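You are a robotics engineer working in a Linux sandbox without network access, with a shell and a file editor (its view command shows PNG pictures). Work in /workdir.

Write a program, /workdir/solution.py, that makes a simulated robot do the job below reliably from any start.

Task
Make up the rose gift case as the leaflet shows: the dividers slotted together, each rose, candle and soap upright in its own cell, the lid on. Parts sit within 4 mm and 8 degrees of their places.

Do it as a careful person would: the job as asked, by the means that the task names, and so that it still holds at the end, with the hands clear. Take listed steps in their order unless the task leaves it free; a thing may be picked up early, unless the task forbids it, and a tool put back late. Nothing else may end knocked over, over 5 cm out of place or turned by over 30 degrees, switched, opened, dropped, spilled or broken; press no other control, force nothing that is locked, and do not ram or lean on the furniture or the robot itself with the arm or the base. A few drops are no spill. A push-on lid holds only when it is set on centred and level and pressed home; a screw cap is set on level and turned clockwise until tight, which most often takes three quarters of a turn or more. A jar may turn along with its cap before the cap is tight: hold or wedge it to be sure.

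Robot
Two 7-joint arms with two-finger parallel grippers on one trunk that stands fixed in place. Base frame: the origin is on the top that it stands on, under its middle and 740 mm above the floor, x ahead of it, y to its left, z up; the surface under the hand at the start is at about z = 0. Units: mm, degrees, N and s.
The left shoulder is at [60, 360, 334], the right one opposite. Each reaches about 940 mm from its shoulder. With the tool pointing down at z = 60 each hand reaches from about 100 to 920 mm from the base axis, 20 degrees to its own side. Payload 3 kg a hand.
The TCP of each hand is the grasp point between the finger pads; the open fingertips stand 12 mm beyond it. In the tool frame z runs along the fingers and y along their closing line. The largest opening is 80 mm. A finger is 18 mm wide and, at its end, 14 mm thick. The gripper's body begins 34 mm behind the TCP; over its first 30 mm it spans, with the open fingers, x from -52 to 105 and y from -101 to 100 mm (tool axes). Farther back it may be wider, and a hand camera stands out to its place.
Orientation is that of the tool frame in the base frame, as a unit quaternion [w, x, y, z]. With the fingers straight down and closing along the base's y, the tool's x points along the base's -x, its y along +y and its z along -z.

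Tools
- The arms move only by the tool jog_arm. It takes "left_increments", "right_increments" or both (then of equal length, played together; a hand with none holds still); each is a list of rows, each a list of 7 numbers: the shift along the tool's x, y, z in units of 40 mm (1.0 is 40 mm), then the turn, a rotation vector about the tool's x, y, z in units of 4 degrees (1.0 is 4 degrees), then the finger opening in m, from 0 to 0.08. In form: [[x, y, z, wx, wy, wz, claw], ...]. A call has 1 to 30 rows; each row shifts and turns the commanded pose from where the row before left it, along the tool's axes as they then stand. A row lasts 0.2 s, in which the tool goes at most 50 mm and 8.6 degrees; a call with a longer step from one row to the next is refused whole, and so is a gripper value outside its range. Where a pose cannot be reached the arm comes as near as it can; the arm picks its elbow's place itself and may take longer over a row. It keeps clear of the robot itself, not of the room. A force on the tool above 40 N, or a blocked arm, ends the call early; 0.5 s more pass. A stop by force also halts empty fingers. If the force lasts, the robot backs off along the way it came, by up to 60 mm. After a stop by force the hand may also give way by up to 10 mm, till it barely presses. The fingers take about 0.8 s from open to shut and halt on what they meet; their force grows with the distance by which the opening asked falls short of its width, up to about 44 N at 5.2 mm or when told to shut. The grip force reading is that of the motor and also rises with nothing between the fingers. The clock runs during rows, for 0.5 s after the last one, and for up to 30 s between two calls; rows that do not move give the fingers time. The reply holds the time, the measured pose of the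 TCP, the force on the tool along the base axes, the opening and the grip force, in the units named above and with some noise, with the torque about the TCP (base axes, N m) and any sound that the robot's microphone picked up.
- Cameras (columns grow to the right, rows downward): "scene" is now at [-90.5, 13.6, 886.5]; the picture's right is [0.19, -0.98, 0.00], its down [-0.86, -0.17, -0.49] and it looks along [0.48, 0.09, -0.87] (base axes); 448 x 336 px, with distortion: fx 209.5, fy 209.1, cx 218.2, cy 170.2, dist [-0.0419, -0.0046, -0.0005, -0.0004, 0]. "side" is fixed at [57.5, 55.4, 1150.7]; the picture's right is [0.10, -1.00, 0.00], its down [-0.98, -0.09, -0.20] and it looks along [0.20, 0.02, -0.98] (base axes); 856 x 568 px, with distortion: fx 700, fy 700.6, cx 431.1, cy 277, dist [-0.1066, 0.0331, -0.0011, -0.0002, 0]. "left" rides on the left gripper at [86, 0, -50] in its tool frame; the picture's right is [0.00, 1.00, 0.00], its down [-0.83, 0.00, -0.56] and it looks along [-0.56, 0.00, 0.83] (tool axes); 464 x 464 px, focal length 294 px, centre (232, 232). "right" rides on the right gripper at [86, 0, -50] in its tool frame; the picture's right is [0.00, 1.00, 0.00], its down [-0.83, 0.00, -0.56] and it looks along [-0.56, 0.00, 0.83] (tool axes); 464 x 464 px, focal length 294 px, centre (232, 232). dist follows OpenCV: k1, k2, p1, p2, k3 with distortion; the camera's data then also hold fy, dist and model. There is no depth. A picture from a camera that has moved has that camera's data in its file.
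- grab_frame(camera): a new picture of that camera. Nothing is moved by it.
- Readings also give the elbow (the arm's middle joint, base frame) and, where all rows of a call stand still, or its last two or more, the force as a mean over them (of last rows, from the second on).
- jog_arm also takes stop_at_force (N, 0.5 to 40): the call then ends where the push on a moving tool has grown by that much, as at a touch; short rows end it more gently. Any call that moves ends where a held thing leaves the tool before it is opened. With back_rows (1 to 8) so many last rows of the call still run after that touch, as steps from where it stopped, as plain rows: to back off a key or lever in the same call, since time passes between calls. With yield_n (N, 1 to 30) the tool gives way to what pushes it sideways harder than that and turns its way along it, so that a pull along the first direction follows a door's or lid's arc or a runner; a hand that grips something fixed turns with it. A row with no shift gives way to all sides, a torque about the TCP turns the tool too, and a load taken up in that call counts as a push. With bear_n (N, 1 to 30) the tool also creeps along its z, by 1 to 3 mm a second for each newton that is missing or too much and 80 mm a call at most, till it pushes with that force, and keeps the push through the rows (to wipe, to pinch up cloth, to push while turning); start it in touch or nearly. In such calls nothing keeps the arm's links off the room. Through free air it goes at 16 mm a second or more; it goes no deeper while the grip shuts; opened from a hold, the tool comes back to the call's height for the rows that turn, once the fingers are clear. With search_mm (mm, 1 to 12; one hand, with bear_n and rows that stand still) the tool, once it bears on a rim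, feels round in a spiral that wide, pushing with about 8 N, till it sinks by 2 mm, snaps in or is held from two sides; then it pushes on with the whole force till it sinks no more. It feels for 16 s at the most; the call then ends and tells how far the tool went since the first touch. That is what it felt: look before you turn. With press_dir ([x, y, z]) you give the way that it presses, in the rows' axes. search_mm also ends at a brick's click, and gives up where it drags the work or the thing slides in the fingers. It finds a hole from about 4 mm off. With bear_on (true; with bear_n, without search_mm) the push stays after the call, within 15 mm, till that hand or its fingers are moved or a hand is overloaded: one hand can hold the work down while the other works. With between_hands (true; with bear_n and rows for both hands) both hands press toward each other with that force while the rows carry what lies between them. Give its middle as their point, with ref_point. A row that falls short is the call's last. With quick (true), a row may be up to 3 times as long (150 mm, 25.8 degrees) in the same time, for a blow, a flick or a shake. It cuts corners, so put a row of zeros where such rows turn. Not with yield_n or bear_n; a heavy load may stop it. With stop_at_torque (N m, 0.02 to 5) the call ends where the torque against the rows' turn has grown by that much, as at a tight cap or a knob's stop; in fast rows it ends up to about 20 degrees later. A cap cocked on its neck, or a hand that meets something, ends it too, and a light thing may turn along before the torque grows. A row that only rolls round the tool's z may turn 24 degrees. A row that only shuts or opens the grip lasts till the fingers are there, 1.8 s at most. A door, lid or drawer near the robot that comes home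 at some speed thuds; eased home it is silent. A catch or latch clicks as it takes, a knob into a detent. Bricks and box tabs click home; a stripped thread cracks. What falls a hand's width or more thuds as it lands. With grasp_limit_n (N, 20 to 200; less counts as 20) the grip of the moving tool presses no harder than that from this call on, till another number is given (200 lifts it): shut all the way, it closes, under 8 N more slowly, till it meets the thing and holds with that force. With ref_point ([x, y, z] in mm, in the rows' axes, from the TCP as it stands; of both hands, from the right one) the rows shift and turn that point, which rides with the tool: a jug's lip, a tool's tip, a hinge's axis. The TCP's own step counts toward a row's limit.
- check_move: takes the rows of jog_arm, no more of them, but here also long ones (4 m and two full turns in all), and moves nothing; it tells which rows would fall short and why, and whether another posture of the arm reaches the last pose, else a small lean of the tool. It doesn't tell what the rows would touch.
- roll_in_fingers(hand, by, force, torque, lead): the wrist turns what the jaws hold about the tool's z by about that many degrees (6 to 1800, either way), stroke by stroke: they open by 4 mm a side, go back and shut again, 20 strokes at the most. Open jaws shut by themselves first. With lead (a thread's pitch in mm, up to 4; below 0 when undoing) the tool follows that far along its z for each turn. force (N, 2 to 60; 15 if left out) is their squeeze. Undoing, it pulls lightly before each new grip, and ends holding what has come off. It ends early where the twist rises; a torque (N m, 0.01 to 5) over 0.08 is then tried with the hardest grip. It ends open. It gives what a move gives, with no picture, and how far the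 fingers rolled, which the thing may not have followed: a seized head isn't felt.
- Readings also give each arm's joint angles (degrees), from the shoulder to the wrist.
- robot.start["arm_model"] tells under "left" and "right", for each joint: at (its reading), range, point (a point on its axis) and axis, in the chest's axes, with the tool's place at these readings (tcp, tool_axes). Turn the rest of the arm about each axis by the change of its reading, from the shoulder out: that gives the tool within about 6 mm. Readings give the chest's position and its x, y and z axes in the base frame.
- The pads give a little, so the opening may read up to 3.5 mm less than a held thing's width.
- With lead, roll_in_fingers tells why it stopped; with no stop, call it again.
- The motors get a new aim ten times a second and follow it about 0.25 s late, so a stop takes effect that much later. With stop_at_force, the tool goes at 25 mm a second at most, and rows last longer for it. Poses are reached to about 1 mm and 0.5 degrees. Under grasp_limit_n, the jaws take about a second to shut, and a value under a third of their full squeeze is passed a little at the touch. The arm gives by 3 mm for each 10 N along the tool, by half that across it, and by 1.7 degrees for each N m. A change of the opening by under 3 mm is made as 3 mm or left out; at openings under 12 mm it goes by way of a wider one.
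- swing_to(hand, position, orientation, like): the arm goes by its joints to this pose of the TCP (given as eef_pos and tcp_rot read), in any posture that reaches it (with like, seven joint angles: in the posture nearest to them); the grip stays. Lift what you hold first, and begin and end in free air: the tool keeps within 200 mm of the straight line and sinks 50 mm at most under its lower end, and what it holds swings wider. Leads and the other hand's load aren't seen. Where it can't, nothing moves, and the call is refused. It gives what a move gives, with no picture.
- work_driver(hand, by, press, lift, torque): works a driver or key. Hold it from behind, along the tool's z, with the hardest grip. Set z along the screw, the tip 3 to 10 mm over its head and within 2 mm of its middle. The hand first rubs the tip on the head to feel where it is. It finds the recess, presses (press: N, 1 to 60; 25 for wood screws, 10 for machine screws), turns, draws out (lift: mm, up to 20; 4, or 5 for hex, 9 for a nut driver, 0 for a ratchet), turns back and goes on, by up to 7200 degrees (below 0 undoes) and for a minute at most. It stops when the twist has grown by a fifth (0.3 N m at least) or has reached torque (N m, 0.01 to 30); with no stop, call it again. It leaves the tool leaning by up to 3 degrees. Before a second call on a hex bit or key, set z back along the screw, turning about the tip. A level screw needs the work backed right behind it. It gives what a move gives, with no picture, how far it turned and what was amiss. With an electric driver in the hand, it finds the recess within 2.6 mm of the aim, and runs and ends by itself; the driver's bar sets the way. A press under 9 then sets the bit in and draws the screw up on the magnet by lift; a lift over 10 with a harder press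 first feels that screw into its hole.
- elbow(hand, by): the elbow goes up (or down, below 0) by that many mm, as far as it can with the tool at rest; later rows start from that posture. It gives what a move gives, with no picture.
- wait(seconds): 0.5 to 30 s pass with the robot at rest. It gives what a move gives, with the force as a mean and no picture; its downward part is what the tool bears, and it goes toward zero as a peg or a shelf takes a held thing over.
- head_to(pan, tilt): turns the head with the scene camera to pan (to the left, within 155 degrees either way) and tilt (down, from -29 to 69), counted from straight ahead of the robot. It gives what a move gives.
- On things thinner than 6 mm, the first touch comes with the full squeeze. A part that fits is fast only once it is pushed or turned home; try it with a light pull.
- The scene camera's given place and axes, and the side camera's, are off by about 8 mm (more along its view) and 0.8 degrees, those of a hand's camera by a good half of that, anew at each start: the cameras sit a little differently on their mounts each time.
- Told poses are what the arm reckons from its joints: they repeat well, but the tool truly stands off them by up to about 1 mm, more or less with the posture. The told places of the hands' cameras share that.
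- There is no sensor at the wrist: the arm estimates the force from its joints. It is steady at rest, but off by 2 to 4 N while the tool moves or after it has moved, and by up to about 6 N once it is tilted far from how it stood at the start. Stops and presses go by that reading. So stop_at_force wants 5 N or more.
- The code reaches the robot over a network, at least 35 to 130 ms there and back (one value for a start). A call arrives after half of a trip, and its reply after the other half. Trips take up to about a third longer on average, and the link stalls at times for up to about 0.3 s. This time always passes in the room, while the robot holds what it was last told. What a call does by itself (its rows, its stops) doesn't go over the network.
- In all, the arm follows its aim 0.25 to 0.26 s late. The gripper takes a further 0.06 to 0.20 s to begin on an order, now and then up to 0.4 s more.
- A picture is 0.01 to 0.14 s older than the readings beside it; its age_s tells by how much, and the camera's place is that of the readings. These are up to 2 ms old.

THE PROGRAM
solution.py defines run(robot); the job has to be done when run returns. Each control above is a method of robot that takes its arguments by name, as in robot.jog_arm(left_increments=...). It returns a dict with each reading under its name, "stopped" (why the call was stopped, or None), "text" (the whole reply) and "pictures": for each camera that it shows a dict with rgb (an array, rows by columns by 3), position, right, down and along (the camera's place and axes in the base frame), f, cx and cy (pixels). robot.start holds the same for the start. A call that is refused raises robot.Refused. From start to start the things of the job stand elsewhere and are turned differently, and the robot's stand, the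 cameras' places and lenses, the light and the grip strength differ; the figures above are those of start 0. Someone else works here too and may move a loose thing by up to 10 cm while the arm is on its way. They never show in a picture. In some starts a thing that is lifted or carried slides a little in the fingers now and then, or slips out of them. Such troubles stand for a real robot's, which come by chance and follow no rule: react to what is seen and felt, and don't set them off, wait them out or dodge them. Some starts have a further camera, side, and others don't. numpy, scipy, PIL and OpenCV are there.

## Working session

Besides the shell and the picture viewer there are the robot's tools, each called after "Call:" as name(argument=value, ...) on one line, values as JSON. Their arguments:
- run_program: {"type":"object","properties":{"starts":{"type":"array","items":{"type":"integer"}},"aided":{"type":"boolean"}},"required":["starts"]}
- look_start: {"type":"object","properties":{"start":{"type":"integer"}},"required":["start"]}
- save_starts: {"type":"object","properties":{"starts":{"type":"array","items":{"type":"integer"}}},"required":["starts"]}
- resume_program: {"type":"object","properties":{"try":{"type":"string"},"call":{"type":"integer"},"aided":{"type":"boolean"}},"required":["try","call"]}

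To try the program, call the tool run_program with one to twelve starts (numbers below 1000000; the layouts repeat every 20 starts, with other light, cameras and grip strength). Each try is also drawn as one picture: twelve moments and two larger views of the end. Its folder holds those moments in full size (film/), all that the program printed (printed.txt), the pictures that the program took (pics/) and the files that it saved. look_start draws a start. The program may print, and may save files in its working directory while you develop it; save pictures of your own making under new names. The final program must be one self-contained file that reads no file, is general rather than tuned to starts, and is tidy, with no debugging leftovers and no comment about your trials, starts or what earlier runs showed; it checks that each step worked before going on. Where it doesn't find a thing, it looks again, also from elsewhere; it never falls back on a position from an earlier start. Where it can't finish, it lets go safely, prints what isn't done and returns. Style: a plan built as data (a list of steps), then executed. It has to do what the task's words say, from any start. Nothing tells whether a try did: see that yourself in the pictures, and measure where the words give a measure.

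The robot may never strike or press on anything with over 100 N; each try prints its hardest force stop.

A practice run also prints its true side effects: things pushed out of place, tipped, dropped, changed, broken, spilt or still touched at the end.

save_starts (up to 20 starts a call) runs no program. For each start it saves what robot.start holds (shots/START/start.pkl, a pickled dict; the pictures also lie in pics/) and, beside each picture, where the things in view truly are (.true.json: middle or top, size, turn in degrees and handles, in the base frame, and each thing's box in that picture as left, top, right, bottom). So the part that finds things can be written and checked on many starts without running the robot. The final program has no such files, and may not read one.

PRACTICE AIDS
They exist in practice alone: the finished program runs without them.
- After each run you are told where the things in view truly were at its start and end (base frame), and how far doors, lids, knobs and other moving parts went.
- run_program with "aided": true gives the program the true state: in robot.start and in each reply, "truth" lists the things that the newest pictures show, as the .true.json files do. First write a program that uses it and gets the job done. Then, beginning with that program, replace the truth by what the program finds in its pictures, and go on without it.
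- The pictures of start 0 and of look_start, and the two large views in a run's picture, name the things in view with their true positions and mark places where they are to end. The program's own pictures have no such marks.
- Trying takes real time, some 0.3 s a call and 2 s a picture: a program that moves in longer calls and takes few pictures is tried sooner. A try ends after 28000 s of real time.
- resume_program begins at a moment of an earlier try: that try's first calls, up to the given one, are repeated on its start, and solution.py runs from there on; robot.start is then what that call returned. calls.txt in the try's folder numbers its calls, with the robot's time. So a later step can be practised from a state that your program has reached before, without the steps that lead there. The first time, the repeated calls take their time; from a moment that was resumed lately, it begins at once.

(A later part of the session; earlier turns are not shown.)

View /workdir/runs/006_start1/film.png

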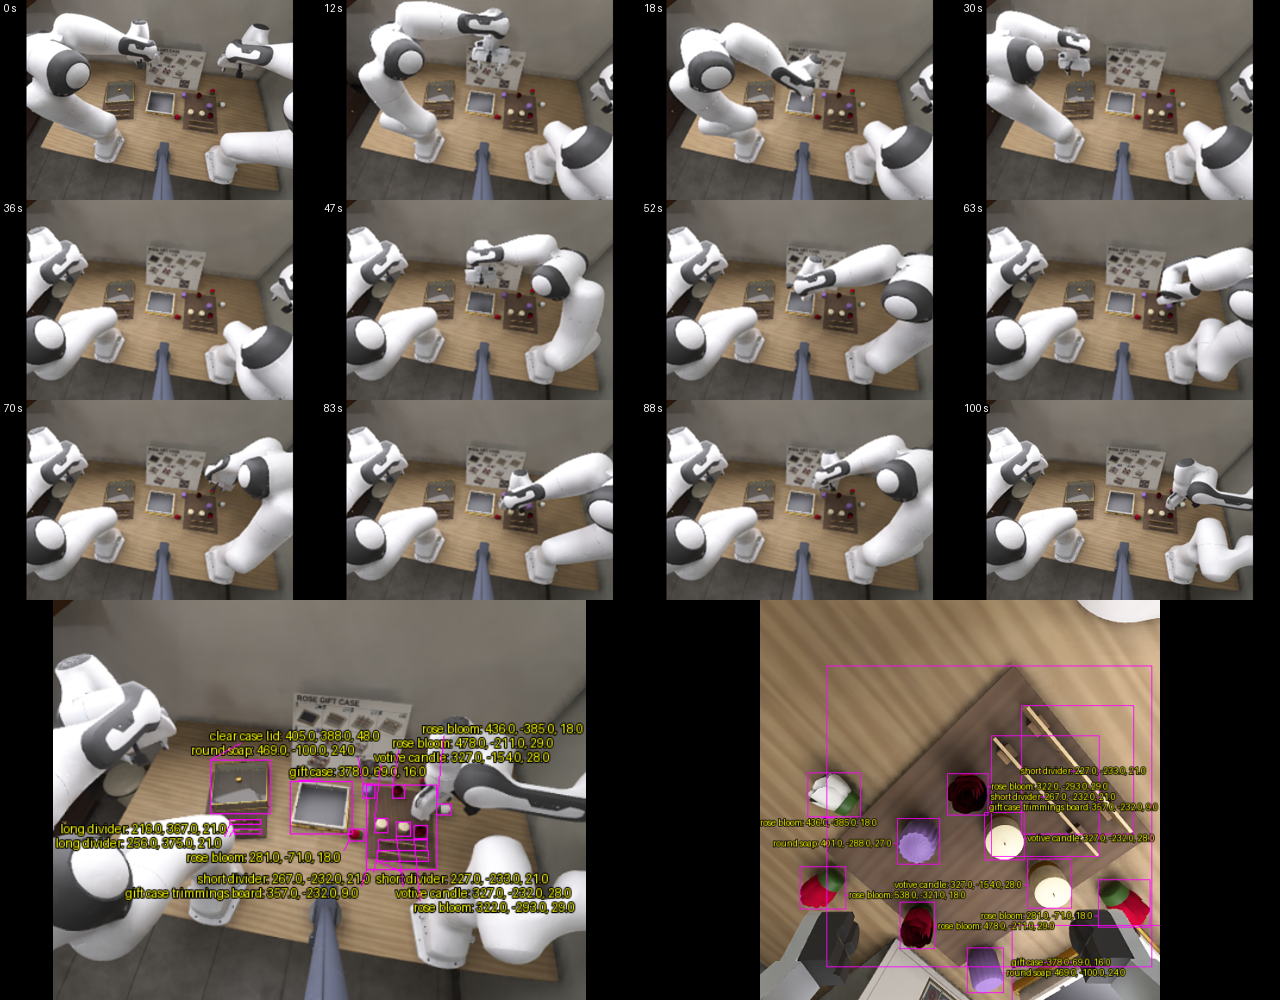

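```bash
cd /workdir && ls && cat src/a_geom.py
```

```text
dev_case.py
e1.py
feas.py
kin_test.py
lib0.py
mont.py
pics
runs
shots
solution.py
src
start0
truth.py
v
"""Makes up the rose gift case with two arms, seeing through the cameras on their hands.

Lengths are in mm. Angles are in degrees unless a name or a comment says otherwise.
A pose is a 4 x 4 matrix in the base frame.
"""
from dataclasses import dataclass, field
from itertools import product

import cv2
import numpy as np
from scipy.optimize import least_squares, minimize
from scipy.spatial import cKDTree
from scipy.spatial.transform import Rotation

UP = np.array([0.0, 0.0, 1.0])


class Trouble(Exception):
    """A step did not work out; it may be tried again after a new look."""


# ---------------------------------------------------------------- geometry

def turn(axis, degrees):
    """Rotation matrices about a coordinate axis (0, 1 or 2), for one angle or an array of them."""
    angle = np.radians(degrees)
    i, j = (axis + 1) % 3, (axis + 2) % 3
    rot = np.zeros(np.shape(angle) + (3, 3))
    rot[..., axis, axis] = 1
    rot[..., i, i] = rot[..., j, j] = np.cos(angle)
    rot[..., j, i] = np.sin(angle)
    rot[..., i, j] = -np.sin(angle)
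    return rot


def pose(position=(0, 0, 0), rot=np.eye(3)):
    result = np.eye(4)
    result[:3, :3], result[:3, 3] = rot, position
    return result


def small_pose(six):
    """A pose from a shift and a rotation vector in degrees."""
    return pose(six[:3], cv2.Rodrigues(np.radians(np.asarray(six[3:6], float)))[0])


def inverse(frame):
    return pose(-frame[:3, :3].T @ frame[:3, 3], frame[:3, :3].T)


def carry(frame, points):
    """Points given in a frame, as seen from outside it."""
    return np.asarray(points, float) @ frame[:3, :3].T + frame[:3, 3]


def shifted(frame, by):
    return pose(frame[:3, 3] + by, frame[:3, :3])


def rotation_vector(rot):
    return Rotation.from_matrix(rot).as_rotvec(degrees=True)


def difference(a, b):
    """The distance and the angle between two poses."""
    return norm(a[:3, 3] - b[:3, 3]), norm(rotation_vector(a[:3, :3].T @ b[:3, :3]))


def between(a, b, share):
    rot = small_pose([0, 0, 0, *share * rotation_vector(a[:3, :3].T @ b[:3, :3])])[:3, :3]
    return pose(a[:3, 3] + share * (b[:3, 3] - a[:3, 3]), a[:3, :3] @ rot)


def norm(vectors):
    return np.sqrt(np.sum(np.square(vectors), axis=-1))


def unit(vectors):
    return vectors / np.maximum(norm(vectors), 1e-9)[..., None]


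def yaw_of(frame):
    return np.degrees(np.arctan2(frame[1, 0], frame[0, 0]))


def tilt_of(frame):
    return np.degrees(np.arccos(np.clip(frame[2, 2], -1, 1)))


def wrap(degrees, period=360):
    return (degrees + period / 2) % period - period / 2


def pointing_down(yaw, pitch=0.0):
    """The tool pointing down, its camera facing `yaw`; a pitch above 0 raises the camera's side."""
    return turn(2, yaw) @ np.diag([-1.0, 1.0, -1.0]) @ turn(1, pitch)


def line_points(start, end, spacing):
    return np.linspace(start, end, int(np.ceil(norm(np.subtract(end, start)) / spacing)) + 1)


def corners(half, z=0.0):
    """The corners of a level rectangle, counter-clockwise."""
    return np.array([(half[0] * i, half[1] * j, z) for i, j in ((1, -1), (1, 1), (-1, 1), (-1, -1))], float)


def ring_points(half, z, spacing):
    ends = corners(half, z)
    return np.vstack([line_points(ends[k - 1], ends[k], spacing)[1:] for k in range(4)])


def sheet_points(half, z, spacing):
    xs, ys = (line_points([-h], [h], spacing)[:, 0] for h in half)
    return np.array([(x, y, z) for x in xs for y in ys])


def as_balls(points, radius=0.0):
    points = np.atleast_2d(points)
    return np.c_[points, np.broadcast_to(radius, len(points))]


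def box_gaps(boxes, points):
    """The distance of each point from the nearest of some boxes, given by their opposite corners."""
    excess = np.abs(points[..., None, :] - boxes.mean(1)) - (boxes[:, 1] - boxes[:, 0]) / 2
    return (norm(np.maximum(excess, 0)) + np.minimum(excess.max(-1), 0)).min(-1)


def box_corners(boxes):
    return np.array([corner for box in boxes for corner in product(*box.T)])


# ---------------------------------------------------------------- the shape of the robot

LINKS = [(0, 0, 0), (0, 0, -90), (0, 316, 90), (82.5, 0, 90), (-82.5, 384, -90), (0, 0, 90), (88, 0, 90)]
WRIST_TO_TCP = 207.0
LINK_BALLS = [  # link (0 is the foot, seen from the shoulder), middle in that link, radius
    (0, 0, 0, -314, 72), (0, 0, 0, -260, 63), (0, 0, 0, -205, 57), (0, -75, 0, -285, 75),
    (1, 0, -75, 0, 58), (1, 0, -30, 0, 60), (1, 0, -35, -65, 60), (1, 0, -10, -120, 58), (1, 0, 0, -165, 56),
    (2, 0, 0, 30, 60), (2, 0, 0, 75, 58), (2, 0, -65, 35, 60), (2, 0, -120, 10, 58), (2, 0, -170, 0, 56),
    (3, 0, 0, -100, 57), (3, 25, 20, -55, 55), (3, 82, 62, 0, 53), (3, 82, 20, 0, 53),
    (4, 0, 0, 20, 53), (4, 0, 0, 62, 53), (4, -45, 45, 25, 55), (4, -82, 95, 0, 57),
    (5, 0, 0, -225, 56), (5, 0, 35, -180, 48), (5, 0, 70, -130, 38), (5, 0, 85, -75, 40),
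    (5, 0, 82, 0, 50), (5, 0, 35, 0, 48),
    (6, 0, 0, 10, 48), (6, 45, 10, 0, 48), (6, 88, 38, 0, 46), (6, 88, -10, 0, 46),
    (7, 0, 0, 75, 46),
]
BALL_LINK = np.array([ball[0] for ball in LINK_BALLS])
BALL_MIDDLE = np.array([ball[1:4] for ball in LINK_BALLS], float)
BALL_RADIUS = np.array([ball[4] for ball in LINK_BALLS], float)
HAND_BOXES = np.array([  # body, camera and back plate, by opposite corners in the tool frame
    ((-24, -98, -50), (24, 98, -34)), ((-30, -102, -60), (30, 102, -42)), ((-33, -103, -135), (33, 103, -60)),
    ((33, -20, -105), (115, 20, -52)), ((-52, -25, -90), (-33, 25, -46))], float)
FINGERTIP = 12.0
MAST = as_balls(line_points((0, 0, 0), (-90, 0, 900), 60), 70)


def finger_boxes(opening):
    half = opening / 2
    one = np.array([((-9, half, -8), (9, half + 14, FINGERTIP)), ((-11, half + 3, -20), (11, half + 19, -8)),
                    ((-11, half + 8, -34), (11, half + 26, -20))], float)
    return np.vstack([one, np.sort(one * [1, -1, 1], axis=1)])


class Chain:
    """The kinematics of one arm. A posture is its seven joint readings."""

    def __init__(self, model, chest):
        self.sign = np.sign(model['axis'][0][2])
        self.shoulder = np.add(chest, model['point'][0])
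        self.low, self.high = np.array(model['range'], float).T

    def frames(self, postures):
        """Axes and origins of the foot, the seven links and the tool."""
        s = self.sign
        angles = np.atleast_2d(postures) * [s, 1, s, -1, s, -1, s] + [0, 0, 0, 0, 0, 180, 180]
        rots = [np.tile(np.eye(3), (len(angles), 1, 1))]
        origins = [np.tile(self.shoulder, (len(angles), 1))]
        for (across, along, twist), angle in zip(LINKS, angles.T):
            origins.append(origins[-1] + rots[-1] @ (turn(0, twist) @ [across, 0, along]))
            rots.append(rots[-1] @ turn(0, twist) @ turn(2, angle))
        origins.append(origins[-1] + WRIST_TO_TCP * rots[-1][:, :, 2])
        return np.stack(rots + rots[-1:], 1), np.stack(origins, 1)

    def tool(self, posture):
        rots, origins = self.frames(posture)
        return pose(origins[0, -1], rots[0, -1])

    def balls(self, rots, origins):
        return origins[:, BALL_LINK] + np.einsum('nbij,bj->nbi', rots[:, BALL_LINK], BALL_MIDDLE)

    def room_in_joints(self, postures):
        return np.minimum(postures - self.low, self.high - postures).min(-1)

    def postures(self, tool, step=5.0):
        """All postures that reach a pose, with the last joint taken in steps."""
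        s = self.sign
        last = np.arange(self.low[6] + 3, self.high[6] - 2, step)
        rot6 = tool[:3, :3] @ turn(2, -s * last - 180) @ turn(0, -90)
        wrist = tool[:3, 3] - WRIST_TO_TCP * tool[:3, 2] - LINKS[6][0] * rot6[:, :, 0]
        back6 = np.einsum('nji,nj->ni', rot6, self.shoulder - wrist)
        bend, upper, fore = LINKS[3][0], LINKS[2][1], LINKS[4][1]
        a, b = np.hypot(bend, upper), np.hypot(bend, fore)
        cosine = (a * a + b * b - norm(back6) ** 2) / (2 * a * b)
        q4 = np.degrees(np.arccos(np.clip(cosine, -1, 1)) - np.pi
                        - np.arctan2(bend, upper) - np.arctan2(bend, fore))
        back4 = turn(2, -q4) @ np.array([-bend, -upper, 0]) - [-bend, fore, 0]
        sine = back6[:, 2] / back4[:, 0]
        valid = (np.abs(cosine) < 1) & (np.abs(sine) < 1)
        first = np.degrees(np.arcsin(np.clip(sine, -1, 1)))
        found = []
        for q5, side in product((first, 180 - first), (1, -1)):
            q6 = np.degrees(np.arctan2(back4[:, 1], back4[:, 0] * np.cos(np.radians(q5)))
                            - np.arctan2(back6[:, 1], back6[:, 0]))
            forearm = turn(0, 90) @ turn(2, q4) @ turn(0, -90) @ turn(2, q5) @ turn(0, 90) @ turn(2, q6)
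            rot3 = rot6 @ forearm.transpose(0, 2, 1)
            q1 = np.degrees(np.arctan2(side * rot3[:, 1, 2], side * rot3[:, 0, 2]))
            q2 = np.degrees(side * np.arccos(np.clip(rot3[:, 2, 2], -1, 1)))
            q3 = np.degrees(np.arctan2(side * rot3[:, 2, 1], -side * rot3[:, 2, 0]))
            found.append(np.stack([s * q1, q2, s * q3, -q4, s * wrap(q5), wrap(110 - q6) + 70, last], 1)[valid])
        found = np.vstack(found)
        return found[self.room_in_joints(found) > 2]

    def follow(self, posture, tools):
        """The postures along a list of nearby poses, each by the least change; None if one is out of reach."""
        signs = np.array([self.sign, 1, self.sign, -1, self.sign, -1, self.sign])
        posture, result = np.array(posture, float), []
        for tool in tools:
            for _ in range(8):
                rots, origins = (each[0] for each in self.frames(posture))
                error = np.r_[(tool[:3, 3] - origins[-1]) / 300,
                              cv2.Rodrigues(tool[:3, :3] @ rots[-1].T)[0].ravel()]
                if norm(error) < 2e-3:
                    break
                axes = rots[1:8, :, 2] * signs[:, None]
                jacobian = np.c_[np.cross(axes, origins[-1] - origins[1:8]) / 300, axes].T
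                room = np.minimum(posture - self.low, self.high - posture)
                weighted = jacobian * np.clip(room / 15, 0.02, 1)
                change = weighted.T @ np.linalg.solve(weighted @ jacobian.T + 1e-4 * np.eye(6), error)
                posture = np.clip(posture + np.degrees(change), self.low + 1, self.high - 1)
            else:
                return None
            result.append(posture)
        return np.array(result)
```

```bash
cd /workdir && cat src/b_motion.py && cat src/collect.py
```

```text
# ---------------------------------------------------------------- moving an arm

ROW_SECONDS, ROW_SHIFT, ROW_TURN, ROWS_A_CALL = 0.2, 40.0, 4.0, 30
NO_BOXES = np.zeros((0, 2, 3))


class Stopped(Trouble):
    """The robot ended a move early."""


class Clutter:
    """What an arm has to keep clear of: balls, a floor and a wall."""

    def __init__(self, balls, floor, wall):
        self.balls, self.floor, self.wall = balls, floor, wall
        self.trees = [(radius, cKDTree(balls[balls[:, 3] == radius, :3])) for radius in np.unique(balls[:, 3])]

    def gap_to_boxes(self, tool, boxes):
        points = carry(tool, box_corners(boxes))
        gap = min(points[:, 2].min() - self.floor, self.wall - points[:, 0].max(), 60.0)
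        reach = self.balls[:, 3:] + 60
        near = self.balls[((self.balls[:, :3] > points.min(0) - reach)
                           & (self.balls[:, :3] < points.max(0) + reach)).all(1)]
        if len(near):
            gap = min(gap, (box_gaps(boxes, carry(inverse(tool), near[:, :3])) - near[:, 3]).min())
        return gap

    def gaps_to_balls(self, middles, radii):
        gaps = np.minimum(middles[..., 2] - self.floor, self.wall - middles[..., 0])
        for radius, tree in self.trees:
            gaps = np.minimum(gaps, tree.query(middles, distance_upper_bound=140 + radius)[0] - radius)
        return (gaps - radii).min(-1)


class Arm:
    """One arm with its hand: what it last read, where it is told to be, and how it gets elsewhere."""

    def __init__(self, robot, name):
        self.robot, self.name = robot, name
        self.chain = Chain(robot.start['arm_model'][name], robot.start['chest position'])
        self.side = np.sign(self.chain.shoulder[1])
        self.other = None
        self.load = NO_BOXES
        self.lens = np.zeros(6)
        self.random = np.random.default_rng(0)
        self.read(robot.start)
        self.aim, self.opening = self.tool, min(self.width, 80.0)

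    def read(self, reply):
        w, x, y, z = reply[self.name + '_tcp_rot']
        self.tool = pose(reply[self.name + '_eef_pos'], Rotation.from_quat([x, y, z, w]).as_matrix())
        self.posture = np.array(reply[self.name + '_joint angles'], float)
        self.width = reply[self.name + '_width']
        self.force = np.array(reply[self.name + '_force'], float)

    def boxes(self, opening=None):
        return np.vstack([HAND_BOXES, finger_boxes(self.width if opening is None else opening), self.load])

    def body(self):
        """The whole arm as balls, for the other one to keep clear of."""
        links = as_balls(self.chain.balls(*self.chain.frames(self.posture))[0], BALL_RADIUS)
        hand = [(0, -65, -75), (0, 0, -75), (0, 65, -75), (75, 0, -75), (0, -30, -20), (0, 30, -20)]
        return np.vstack([links, as_balls(carry(self.tool, hand), 55)])

    # ---- clearance

    def own_gaps(self, postures, clutter):
        """For each posture, the least gap of the links from anything and of the hand from the robot."""
        rots, origins = self.chain.frames(postures)
        middles = self.chain.balls(rots, origins)
        inner, outer, moving = BALL_LINK <= 2, BALL_LINK >= 5, BALL_LINK >= 2
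        gaps = (norm(middles[:, inner, None] - middles[:, None, outer])
                - BALL_RADIUS[inner, None] - BALL_RADIUS[outer]).min((1, 2))
        foreign = np.vstack([self.other.body(), MAST])
        gaps = np.minimum(gaps, (norm(middles[:, moving, None] - foreign[:, :3])
                                 - BALL_RADIUS[moving, None] - foreign[:, 3]).min((1, 2)) - 10)
        gaps = np.minimum(gaps, clutter.gaps_to_balls(middles[:, moving], BALL_RADIUS[moving]) - 5)
        around = np.concatenate([middles[:, inner], np.tile(foreign[:, :3], (len(middles), 1, 1))], 1)
        local = np.einsum('nbi,nij->nbj', around - origins[:, -1:], rots[:, -1])
        hand = box_gaps(np.vstack([HAND_BOXES[1:], finger_boxes(80)[[0, 3]], self.load]), local)
        gaps = np.minimum(gaps, (hand - np.r_[BALL_RADIUS[inner], foreign[:, 3]]).min(1))
        forearm = np.einsum('nbi,nij->nbj', middles[:, BALL_LINK == 5] - origins[:, -1:], rots[:, -1])
        return np.minimum(gaps, (box_gaps(HAND_BOXES[2:4], forearm) - BALL_RADIUS[BALL_LINK == 5]).min(1) + 15)

    def ease(self, postures, clutter):
        """How comfortable each posture is, by its gaps and by the room left in the joints; under 0 is unfit."""
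        gaps, room = self.own_gaps(postures, clutter), self.chain.room_in_joints(postures)
        return np.minimum(np.minimum(gaps, 45), 3 * (room - 2))

    def is_clear(self, postures, clutter, margin):
        """Whether a way keeps a margin; near its ends it need not be wider than it is there."""
        own = self.own_gaps(postures, clutter)
        if own.min() < min(10, own[0] - 2, own[-1] - 2):
            return False
        rots, origins = self.chain.frames(postures)
        boxes = self.boxes()
        gaps = np.array([clutter.gap_to_boxes(pose(origin, rot), boxes)
                         for origin, rot in zip(origins[:, -1], rots[:, -1])])
        return gaps.min() >= min(margin, gaps[0] - 2, gaps[-1] - 2)

    # ---- straight moves

    def rows(self, goals, speed, turn_speed=38.0):
        """Rows of jog_arm from the present aim through some poses, slowing down at the last."""
        rows, at = [], self.aim
        for goal in goals:
            distance, angle = difference(at, goal)
            count = int(np.ceil(max(distance / speed, angle / turn_speed) / ROW_SECONDS + 1e-6))
            shares = list(np.arange(1, count + 1) / count)
            if goal is goals[-1] and max(distance / 10, angle / 3) > count:
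                shares.insert(-1, 1 - 0.2 / count)
            origin = at
            for share in shares:
                to = between(origin, goal, share)
                step = inverse(at) @ to
                rows.append([*step[:3, 3] / ROW_SHIFT, *rotation_vector(step[:3, :3]) / ROW_TURN,
                             self.opening / 1000])
                at = to
        return [[float(value) for value in row] for row in rows]

    def jog(self, rows, **options):
        for first in range(0, len(rows), ROWS_A_CALL):
            reply = self.robot.jog_arm(**{self.name + '_increments': rows[first:first + ROWS_A_CALL]}, **options)
            self.read(reply)
            if reply['stopped']:
                self.aim = self.tool
                raise Stopped(f'the {self.name} arm stopped: {reply["stopped"]}')

    def move(self, *goals, speed=120.0, **options):
        """Takes the tool through some poses in straight lines."""
        self.jog(self.rows(goals, speed), **options)
        distance, angle = difference(self.tool, goals[-1])
        self.aim = goals[-1]
        if distance > 6 or angle > 3:
            self.aim = self.tool
            raise Trouble(f'the {self.name} arm fell short by {distance:.0f} mm and {angle:.0f} degrees')

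    def can_move(self, *goals):
        rows = self.rows(goals, speed=2000.0, turn_speed=400.0)
        reply = self.robot.check_move(**{self.name + '_increments': rows})
        return 'fall short' not in reply['text']

    def grip(self, opening, **options):
        self.opening = float(np.clip(opening, 0, 80))
        self.jog([[0.0] * 6 + [self.opening / 1000]] * 2, **options)

    def trace(self, posture, goals):
        """The postures that straight moves through some poses would pass, or None."""
        tools, at = [], self.chain.tool(posture)
        for goal in goals:
            distance, angle = difference(at, goal)
            count = int(max(distance / 25, angle / 8)) + 1
            tools += [between(at, goal, (k + 1) / count) for k in range(count)]
            at = goal
        return self.chain.follow(posture, tools)

    # ---- swings

    def joint_line(self, start, end):
        return np.linspace(start, end, int(np.abs(end - start).max() / 4) + 2)

    def route(self, goal, clutter, margin):
        """Postures to pass on the way to a posture, or None."""
        start = self.posture

        def clear(*stops):
            line = np.vstack([self.joint_line(a, b) for a, b in zip(stops, stops[1:])])
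            return self.is_clear(line, clutter, margin)

        if clear(start, goal):
            return [goal]
        lifted = []
        for posture in (start, goal):
            way = self.trace(posture, [shifted(self.chain.tool(posture), 90 * UP)])
            lifted.append(posture if way is None else way[-1])
        if clear(start, *lifted, goal):
            return lifted + [goal]
        for spread in np.repeat([10, 20, 35, 50], 25):
            via = (lifted[0] + lifted[1]) / 2 + self.random.normal(0, spread, 7)
            via = np.clip(via, self.chain.low + 10, self.chain.high - 10)
            if self.own_gaps(via, clutter)[0] > 25 and self.chain.tool(via)[2, 3] > 120:
                for stops in ([via], [lifted[0], via, lifted[1]]):
                    if clear(start, *stops, goal):
                        return stops + [goal]
        return None

    def swing(self, stops):
        """Goes through some postures, in pieces short enough to leave the robot no other way to choose."""
        for stop in stops:
            line = self.joint_line(self.posture, stop)
            points = self.chain.frames(line)[1][:, -1]
            first = 0
            while first < len(line) - 1:
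                last = first + 1
                while last < len(line) - 1 and last - first < 40 and self.is_direct(points[first:last + 2]):
                    last += 1
                self.swing_once(line[last])
                first = last

    @staticmethod
    def is_direct(points):
        chord = np.linspace(points[0], points[-1], len(points))
        return norm(points - chord).max() < 130 and points[:, 2].min() > chord[:, 2].min() - 25

    def swing_once(self, posture):
        goal = self.chain.tool(posture)
        x, y, z, w = Rotation.from_matrix(goal[:3, :3]).as_quat()
        try:
            reply = self.robot.swing_to(hand=self.name, position=goal[:3, 3].tolist(), like=posture.tolist(),
                                        orientation=[float(w), float(x), float(y), float(z)])
        except self.robot.Refused as refusal:
            raise Trouble(f'the {self.name} arm cannot swing there: {refusal}') from None
        self.read(reply)
        self.aim = self.tool
        if reply['stopped']:
            raise Stopped(f'the {self.name} arm stopped: {reply["stopped"]}')

    # ---- getting somewhere

    def stances(self, way, clutter):
        """Postures at the first of some poses from which straight moves get through the rest.

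        Returns pairs of a score and a posture, the best first."""
        postures = self.chain.postures(way[-1])
        if not len(postures):
            return []
        ease = self.ease(postures, clutter)
        change = np.abs(postures - self.posture) @ [1, 1, 1, 1, 1, 1, 0.4]
        scores = np.where(ease > 0, ease - 0.03 * change - 0.04 * np.abs(postures[:, [2, 4]]).sum(1), -np.inf)
        found, tried = [], []
        for k in np.argsort(-scores):
            if len(tried) == 4 or not np.isfinite(scores[k]):
                break
            if any(np.abs(postures[k] - other).max() < 25 for other in tried):
                continue
            tried.append(postures[k])
            back = self.trace(postures[k], way[::-1])
            least = -1 if back is None else self.ease(back, clutter).min()
            if least > 0:
                found.append((scores[k] + min(least - ease[k], 0), back[-1]))
        return sorted(found, key=lambda pair: -pair[0])

    def glide(self, way, clutter, margin, speed):
        """Goes to the first pose of a way in straight moves, if that leaves the arm fit for the rest."""
        goal, here = way[0], self.aim
        heights = max(here[2, 3], goal[2, 3]) + np.array([0, 30, 70])
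        for lead in [[]] + [[shifted(end, (z - end[2, 3]) * UP) for end in (here, goal)] for z in heights]:
            there = self.trace(self.posture, lead + [goal])
            rest = None if there is None else self.trace(there[-1], way)
            if rest is None:
                continue
            needed = min(18, self.ease(self.posture[None], clutter)[0] - 3)
            if self.ease(there, clutter).min() < needed or self.ease(rest, clutter).min() < 18:
                continue
            if self.is_clear(np.vstack([self.posture, there]), clutter, margin) and self.can_move(*lead, *way):
                self.move(*lead, goal, speed=speed)
                return True
        return False

    def reach(self, way, clutter, margin=18.0):
        """Goes to the first of some poses, in a posture from which the rest can follow in straight moves."""
        near = difference(self.aim, way[0])
        laden = len(self.load) > 0
        if (laden or near[0] < 150 and near[1] < 40) and self.glide(way, clutter, margin, 110 if laden else 200):
            return
        for _, posture in self.stances(way, clutter):
            stops = self.route(posture, clutter, margin)
            if stops:
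                self.swing(stops)
                if len(way) == 1 or self.can_move(*way):
                    return
        raise Trouble(f'the {self.name} arm finds no way to {way[-1][:3, 3].round()}')


import pickle
LOG=open('log.txt','w')
def log(*a): print(*a,file=LOG,flush=True)
class Spy:
    def __init__(s,r): s._r=r; s.start=r.start; s.Refused=r.Refused
    def __getattr__(s,n):
        f=getattr(s._r,n)
        def g(**k):
            try: o=f(**k)
            except Exception as e:
                log('  ##',n,'REFUSED',e); raise
            h=k.get('hand') or ('left' if 'left_increments' in k else 'right')
            if n=='check_move':
                if 'short' in o['text']: log('  ##',n,o['text'])
            elif n not in('grab_frame','wait'):
                log('  ##',n,h,o['time_s'],o[h+'_eef_pos'],o[h+'_joint angles'],np.round(k['like']) if 'like' in k else len(k.get(h+'_increments',[])),o['stopped'] or '')
            return o
        return g
def looking(c,yaw,elev):
    R=pointing_down(yaw,elev-55.7); return pose(np.array(c)-R@np.array([86,0,-50.]),R)
def looking_at(t,dist,yaw,elev):
    return looking(np.array(t,float)-dist*(turn(2,yaw)@turn(1,elev))[:,0],yaw,elev)
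def run(robot):
    robot=Spy(robot)
    A={h:Arm(robot,h) for h in('left','right')}
    A['left'].other=A['right'];A['right'].other=A['left']
    T={}
    for t in robot.start['truth']: T.setdefault(t['name'],[]).append(t)
    balls=[]
    for n,ts in T.items():
        for t in ts:
            F=pose(t['centre'],turn(2,t['yaw']));h=np.array(t['size'])/2
            if 'leaflet' in n:
                for z in np.arange(0,270,15): balls.append(as_balls(carry(F,line_points((-210,-96+z*.55,z-133),(210,-96+z*.55,z-133),15))))
            else: balls.append(as_balls(carry(F,sheet_points(h[:2],h[2]+5,12))))
    cl=Clutter(np.vstack(balls),8,690)
    data=[]
    def snap(a,tag):
        a.read(robot.wait(seconds=0.5)); o=robot.grab_frame(camera=a.name);p=o['pictures'][a.name]
        data.append(dict(tag=tag,hand=a.name,pic=p,tool=a.tool,width=a.width))
    def visit(a,tool,tag):
        try: a.reach([tool],cl); snap(a,tag)
        except Trouble as e: log('TROUBLE',tag,e)
    def view(a,t,dist,els,tag,yaws=range(-180,180,30)):
        best=[]
        for yaw in yaws:
            tool=looking_at(t,dist,yaw,np.random.uniform(*els))
            st=a.stances([tool],cl) if cl.gap_to_boxes(tool,a.boxes())>20 else []
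            if st: best.append((st[0][0],tool))
        if best: visit(a,max(best,key=lambda b:b[0])[1],tag)
    def rest(a): a.reach([pose((300,a.side*560,330),pointing_down(a.side*40))],cl)
    for a in A.values(): a.move(shifted(a.aim,[min(0,520-a.aim[0,3]),0,max(0,330-a.aim[2,3])]),speed=200)
    c=T['gift case'][0];cc=np.array(c['centre'])+[0,0,15]
    rest(A['right'])
    for a in A.values():
        visit(a,looking((400,a.side*390,440),0,90),'survey')
        visit(a,looking((340,a.side*230,420),-a.side*20,85),'survey')
        visit(a,looking((400,a.side*40,420),0,90),'survey')
        for d,yaw,el in ((230,10,90),(220,-70,70),(170,-10,60),(220,70,70)):
            visit(a,looking_at(cc,d,yaw,el),'case')
        if a.name=='left':
            l=np.array(T['clear case lid'][0]['centre'])
            visit(a,looking_at(l,260,0,85),'lid'); view(a,l,240,(55,70),'lid')
            d=T['long divider'][0]
        else:
            for n in('rose bloom','votive candle','round soap'):
                for t in T[n]:
                    if t['tilt'] or t is T[n][0] or t is T[n][-1]: view(a,t['centre'],165,(55,75),'item')
            d=T['short divider'][0]
        view(a,np.array(d['centre'])+[20,0,13],220,(70,85),'divider',(d['yaw'],d['yaw']+180)*3)
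        rest(a)
    pickle.dump(dict(data=data,truth=robot.start['truth'],start={k:v for k,v in robot.start.items()}),open('data.pkl','wb'))
```

```bash
cd /workdir && cat dev_case.py && cat truth.py mont.py
```

```text
import pickle,sys
exec(open('src/a_geom.py').read())
from mont import mont
F,C=294.,232.
def cam(p): return pose(p['position'],np.array([p['right'],p['down'],p['along']]).T)
def proj(Cm,P,f=None):
    L=(P-Cm[:3,3])@Cm[:3,:3]; u=L[...,:2]/L[...,2:]; f=x[20:] if f is None else f; return u*(1+f[1]*(u**2).sum(-1,keepdims=True)/100)*F*(1+f[0]/100)+C-OFF
OFF=0.5
def samp(im,uv): return cv2.remap(im,uv[...,0].astype('f4'),uv[...,1].astype('f4'),cv2.INTER_CUBIC,borderMode=cv2.BORDER_REPLICATE)
names=['ia','ib','oa','ob','ga','gb','gw','gd','top','floor']
g0=np.array([91,82,98,89,30.83,27.83,3.5,4,31,5.5])
def model(g):
    ia,ib,oa,ob,ga,gb,gw,gd,top,fl=g
    P=[];T=[];O=[];K=[]
    for ax,(i,o,li,gg) in enumerate(((ia,oa,ib,gb),(ib,ob,ia,ga))):
        e=np.eye(3)[ax];t=np.eye(3)[1-ax];L=(81,90)[ax];G=(27,30)[ax]
        for s in(1,-1):
            for u in np.arange(-L+5,L-4,3.):
                P.append(s*o*e+u*t+top*UP);T.append(t);O.append(s*e);K.append(1)
                if abs(abs(u)-G)>7:
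                    P.append(s*i*e+u*t+top*UP);T.append(t);O.append(-s*e);K.append(0)
                    P.append(s*i*e+u*t+fl*UP);T.append(t);O.append(-s*e);K.append(4)
            for k in(1,-1):
                for u in(-1,0,1):
                    P.append(s*(i+gd)*e+(k*gg+u)*t+top*UP);T.append(t);O.append(-s*e);K.append(2)
                for m in(1,-1):
                    for u in (1.5,2.5):
                        P.append(s*(i+u)*e+(k*gg+m*gw)*t+top*UP);T.append(e);O.append(-m*t);K.append(3)
    return np.array(P),np.array(T),np.array(O),np.array(K)
def search(im,Cm,W,m,rng):
    P,T,O,K=m;Pw=carry(W,P);uv=proj(Cm,Pw)
    t=unit(proj(Cm,carry(W,P+T*.5))-uv);n=t[:,::-1]*[1,-1];n*=np.sign(((proj(Cm,carry(W,P+O*.5))-uv)*n).sum(1))[:,None]
    s=np.arange(-rng-1,rng+1.01,.25)
    pr=samp(im,uv[:,None]+s[:,None]*n[:,None]);d=pr[:,:-8]-pr[:,8:];s=s[4:-4]
    k=d.argmax(1);kk=np.clip(k,1,len(s)-2);r=np.arange(len(k))
    a,b,c=d[r,kk-1],d[r,kk],d[r,kk+1];off=s[kk]+.25*.5*(a-c)/np.minimum(a-2*b+c,-1e-6)
    ok=(k==kk)&(b>12)&(uv>6).all(1)&(uv<458).all(1)&~((uv[:,1]>318)&(abs(uv[:,0]-232)>105))
    cl=carry(inverse(W),Cm[:3,3])
    ok&=(K!=4)|(((cl-P)*O).sum(1)>40)
    return ok,uv+off[:,None]*n,n
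for r in sys.argv[1:]:
    D=pickle.load(open(f'runs/{r}/data.pkl','rb'));t=[t for t in D['truth'] if t['name']=='gift case'][0]
    for h in('left','right'):
        V=[d['pic'] for d in D['data'] if d['hand']==h and d['tag']in('case','survey')][1:]
        ims=[cv2.GaussianBlur(p['rgb'][...,2].astype('f4'),(0,0),.6) for p in V]
        x=np.r_[t['centre'][:2],t['yaw'],np.zeros(6),g0,0,0,0]
        Wf=lambda x:pose([x[0],x[1],0],turn(2,x[2]))
        for it,rng in enumerate((14,10,7,5,3,2,2,2,2)):
            m=model(x[9:19]);S=[search(im,cam(p)@small_pose(x[3:9]),Wf(x),m,rng) for p,im in zip(V,ims)]
            def res(x,split=False):
                P=carry(Wf(x),model(x[9:19])[0] if it>4 else m[0])
                R=[(((proj(cam(p)@small_pose(x[3:9]),P,x[20:])-q)*n).sum(1)+x[19])[ok&((m[3]<2)|(it>4))] for p,(ok,q,n) in zip(V,S)]
                if split: return R
                return np.concatenate(R+[x[3:6]/6*.3,x[6:9]/.5*.3,(x[9:19]-g0)*.05,x[19:20]*.5,x[20:]*.1])
            x=least_squares(res,x,loss='soft_l1',f_scale=.4 if it>4 else 1.5).x
        print(r,h,'pose',x[:3].round(2),t['centre'],t['yaw'],'lens',x[3:9].round(2),'bias,f,k',x[19:].round(2))
        print('   ',dict(zip(names,x[9:19].round(2).tolist())),[round(float(np.median(abs(q))),2) for q in res(x,1)])
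import json,glob
def truth(s):
    out=[]
    for f in sorted(glob.glob(f'/workdir/shots/{s}/pics/*.true.json')):
        for t in json.load(open(f))['things']:
            if not any(o['name']==t['name'] and o['centre']==t['centre'] for o in out): out.append(t)
    return out
import cv2,numpy as np,glob,sys
def mont(fs,out='v/a.png',cols=4,scale=1,rot=False,lab=None):
    ims=[cv2.imread(f) if isinstance(f,str) else f for f in fs]
    ims=[cv2.rotate(i,cv2.ROTATE_180) if rot else i for i in ims]
    H,W=ims[0].shape[:2]
    ims=[cv2.resize(i,(int(W*scale),int(H*scale)),interpolation=cv2.INTER_AREA if scale<1 else cv2.INTER_CUBIC) for i in ims]
    for k,(i,f) in enumerate(zip(ims,fs)):
        t=lab[k] if lab else (f.split('/')[-1][:-4] if isinstance(f,str) else '')
        cv2.putText(i,t,(4,14),0,0.45,(255,255,0),1)
    cols=min(cols,len(ims))
    ims+=[np.zeros_like(ims[0])]*(-len(ims)%cols)
    cv2.imwrite(out,np.vstack([np.hstack(ims[r:r+cols]) for r in range(0,len(ims),cols)]))
if __name__=='__main__':
    run=glob.glob(f'runs/{sys.argv[1]}*')[0]
    fs=[f for f in sorted(glob.glob(run+'/pics/*.png')) if '/000' not in f and 'scene' not in f and 'side' not in f]
    if len(sys.argv)>2:
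        a,b=int(sys.argv[2]),int(sys.argv[3]); fs=[f for f in fs if a<=int(f.split('/')[-1].split('_')[0])<=b]
    mont(fs,rot=True,scale=float(sys.argv[4]) if len(sys.argv)>4 else 1,cols=int(sys.argv[5]) if len(sys.argv)>5 else 4)
```

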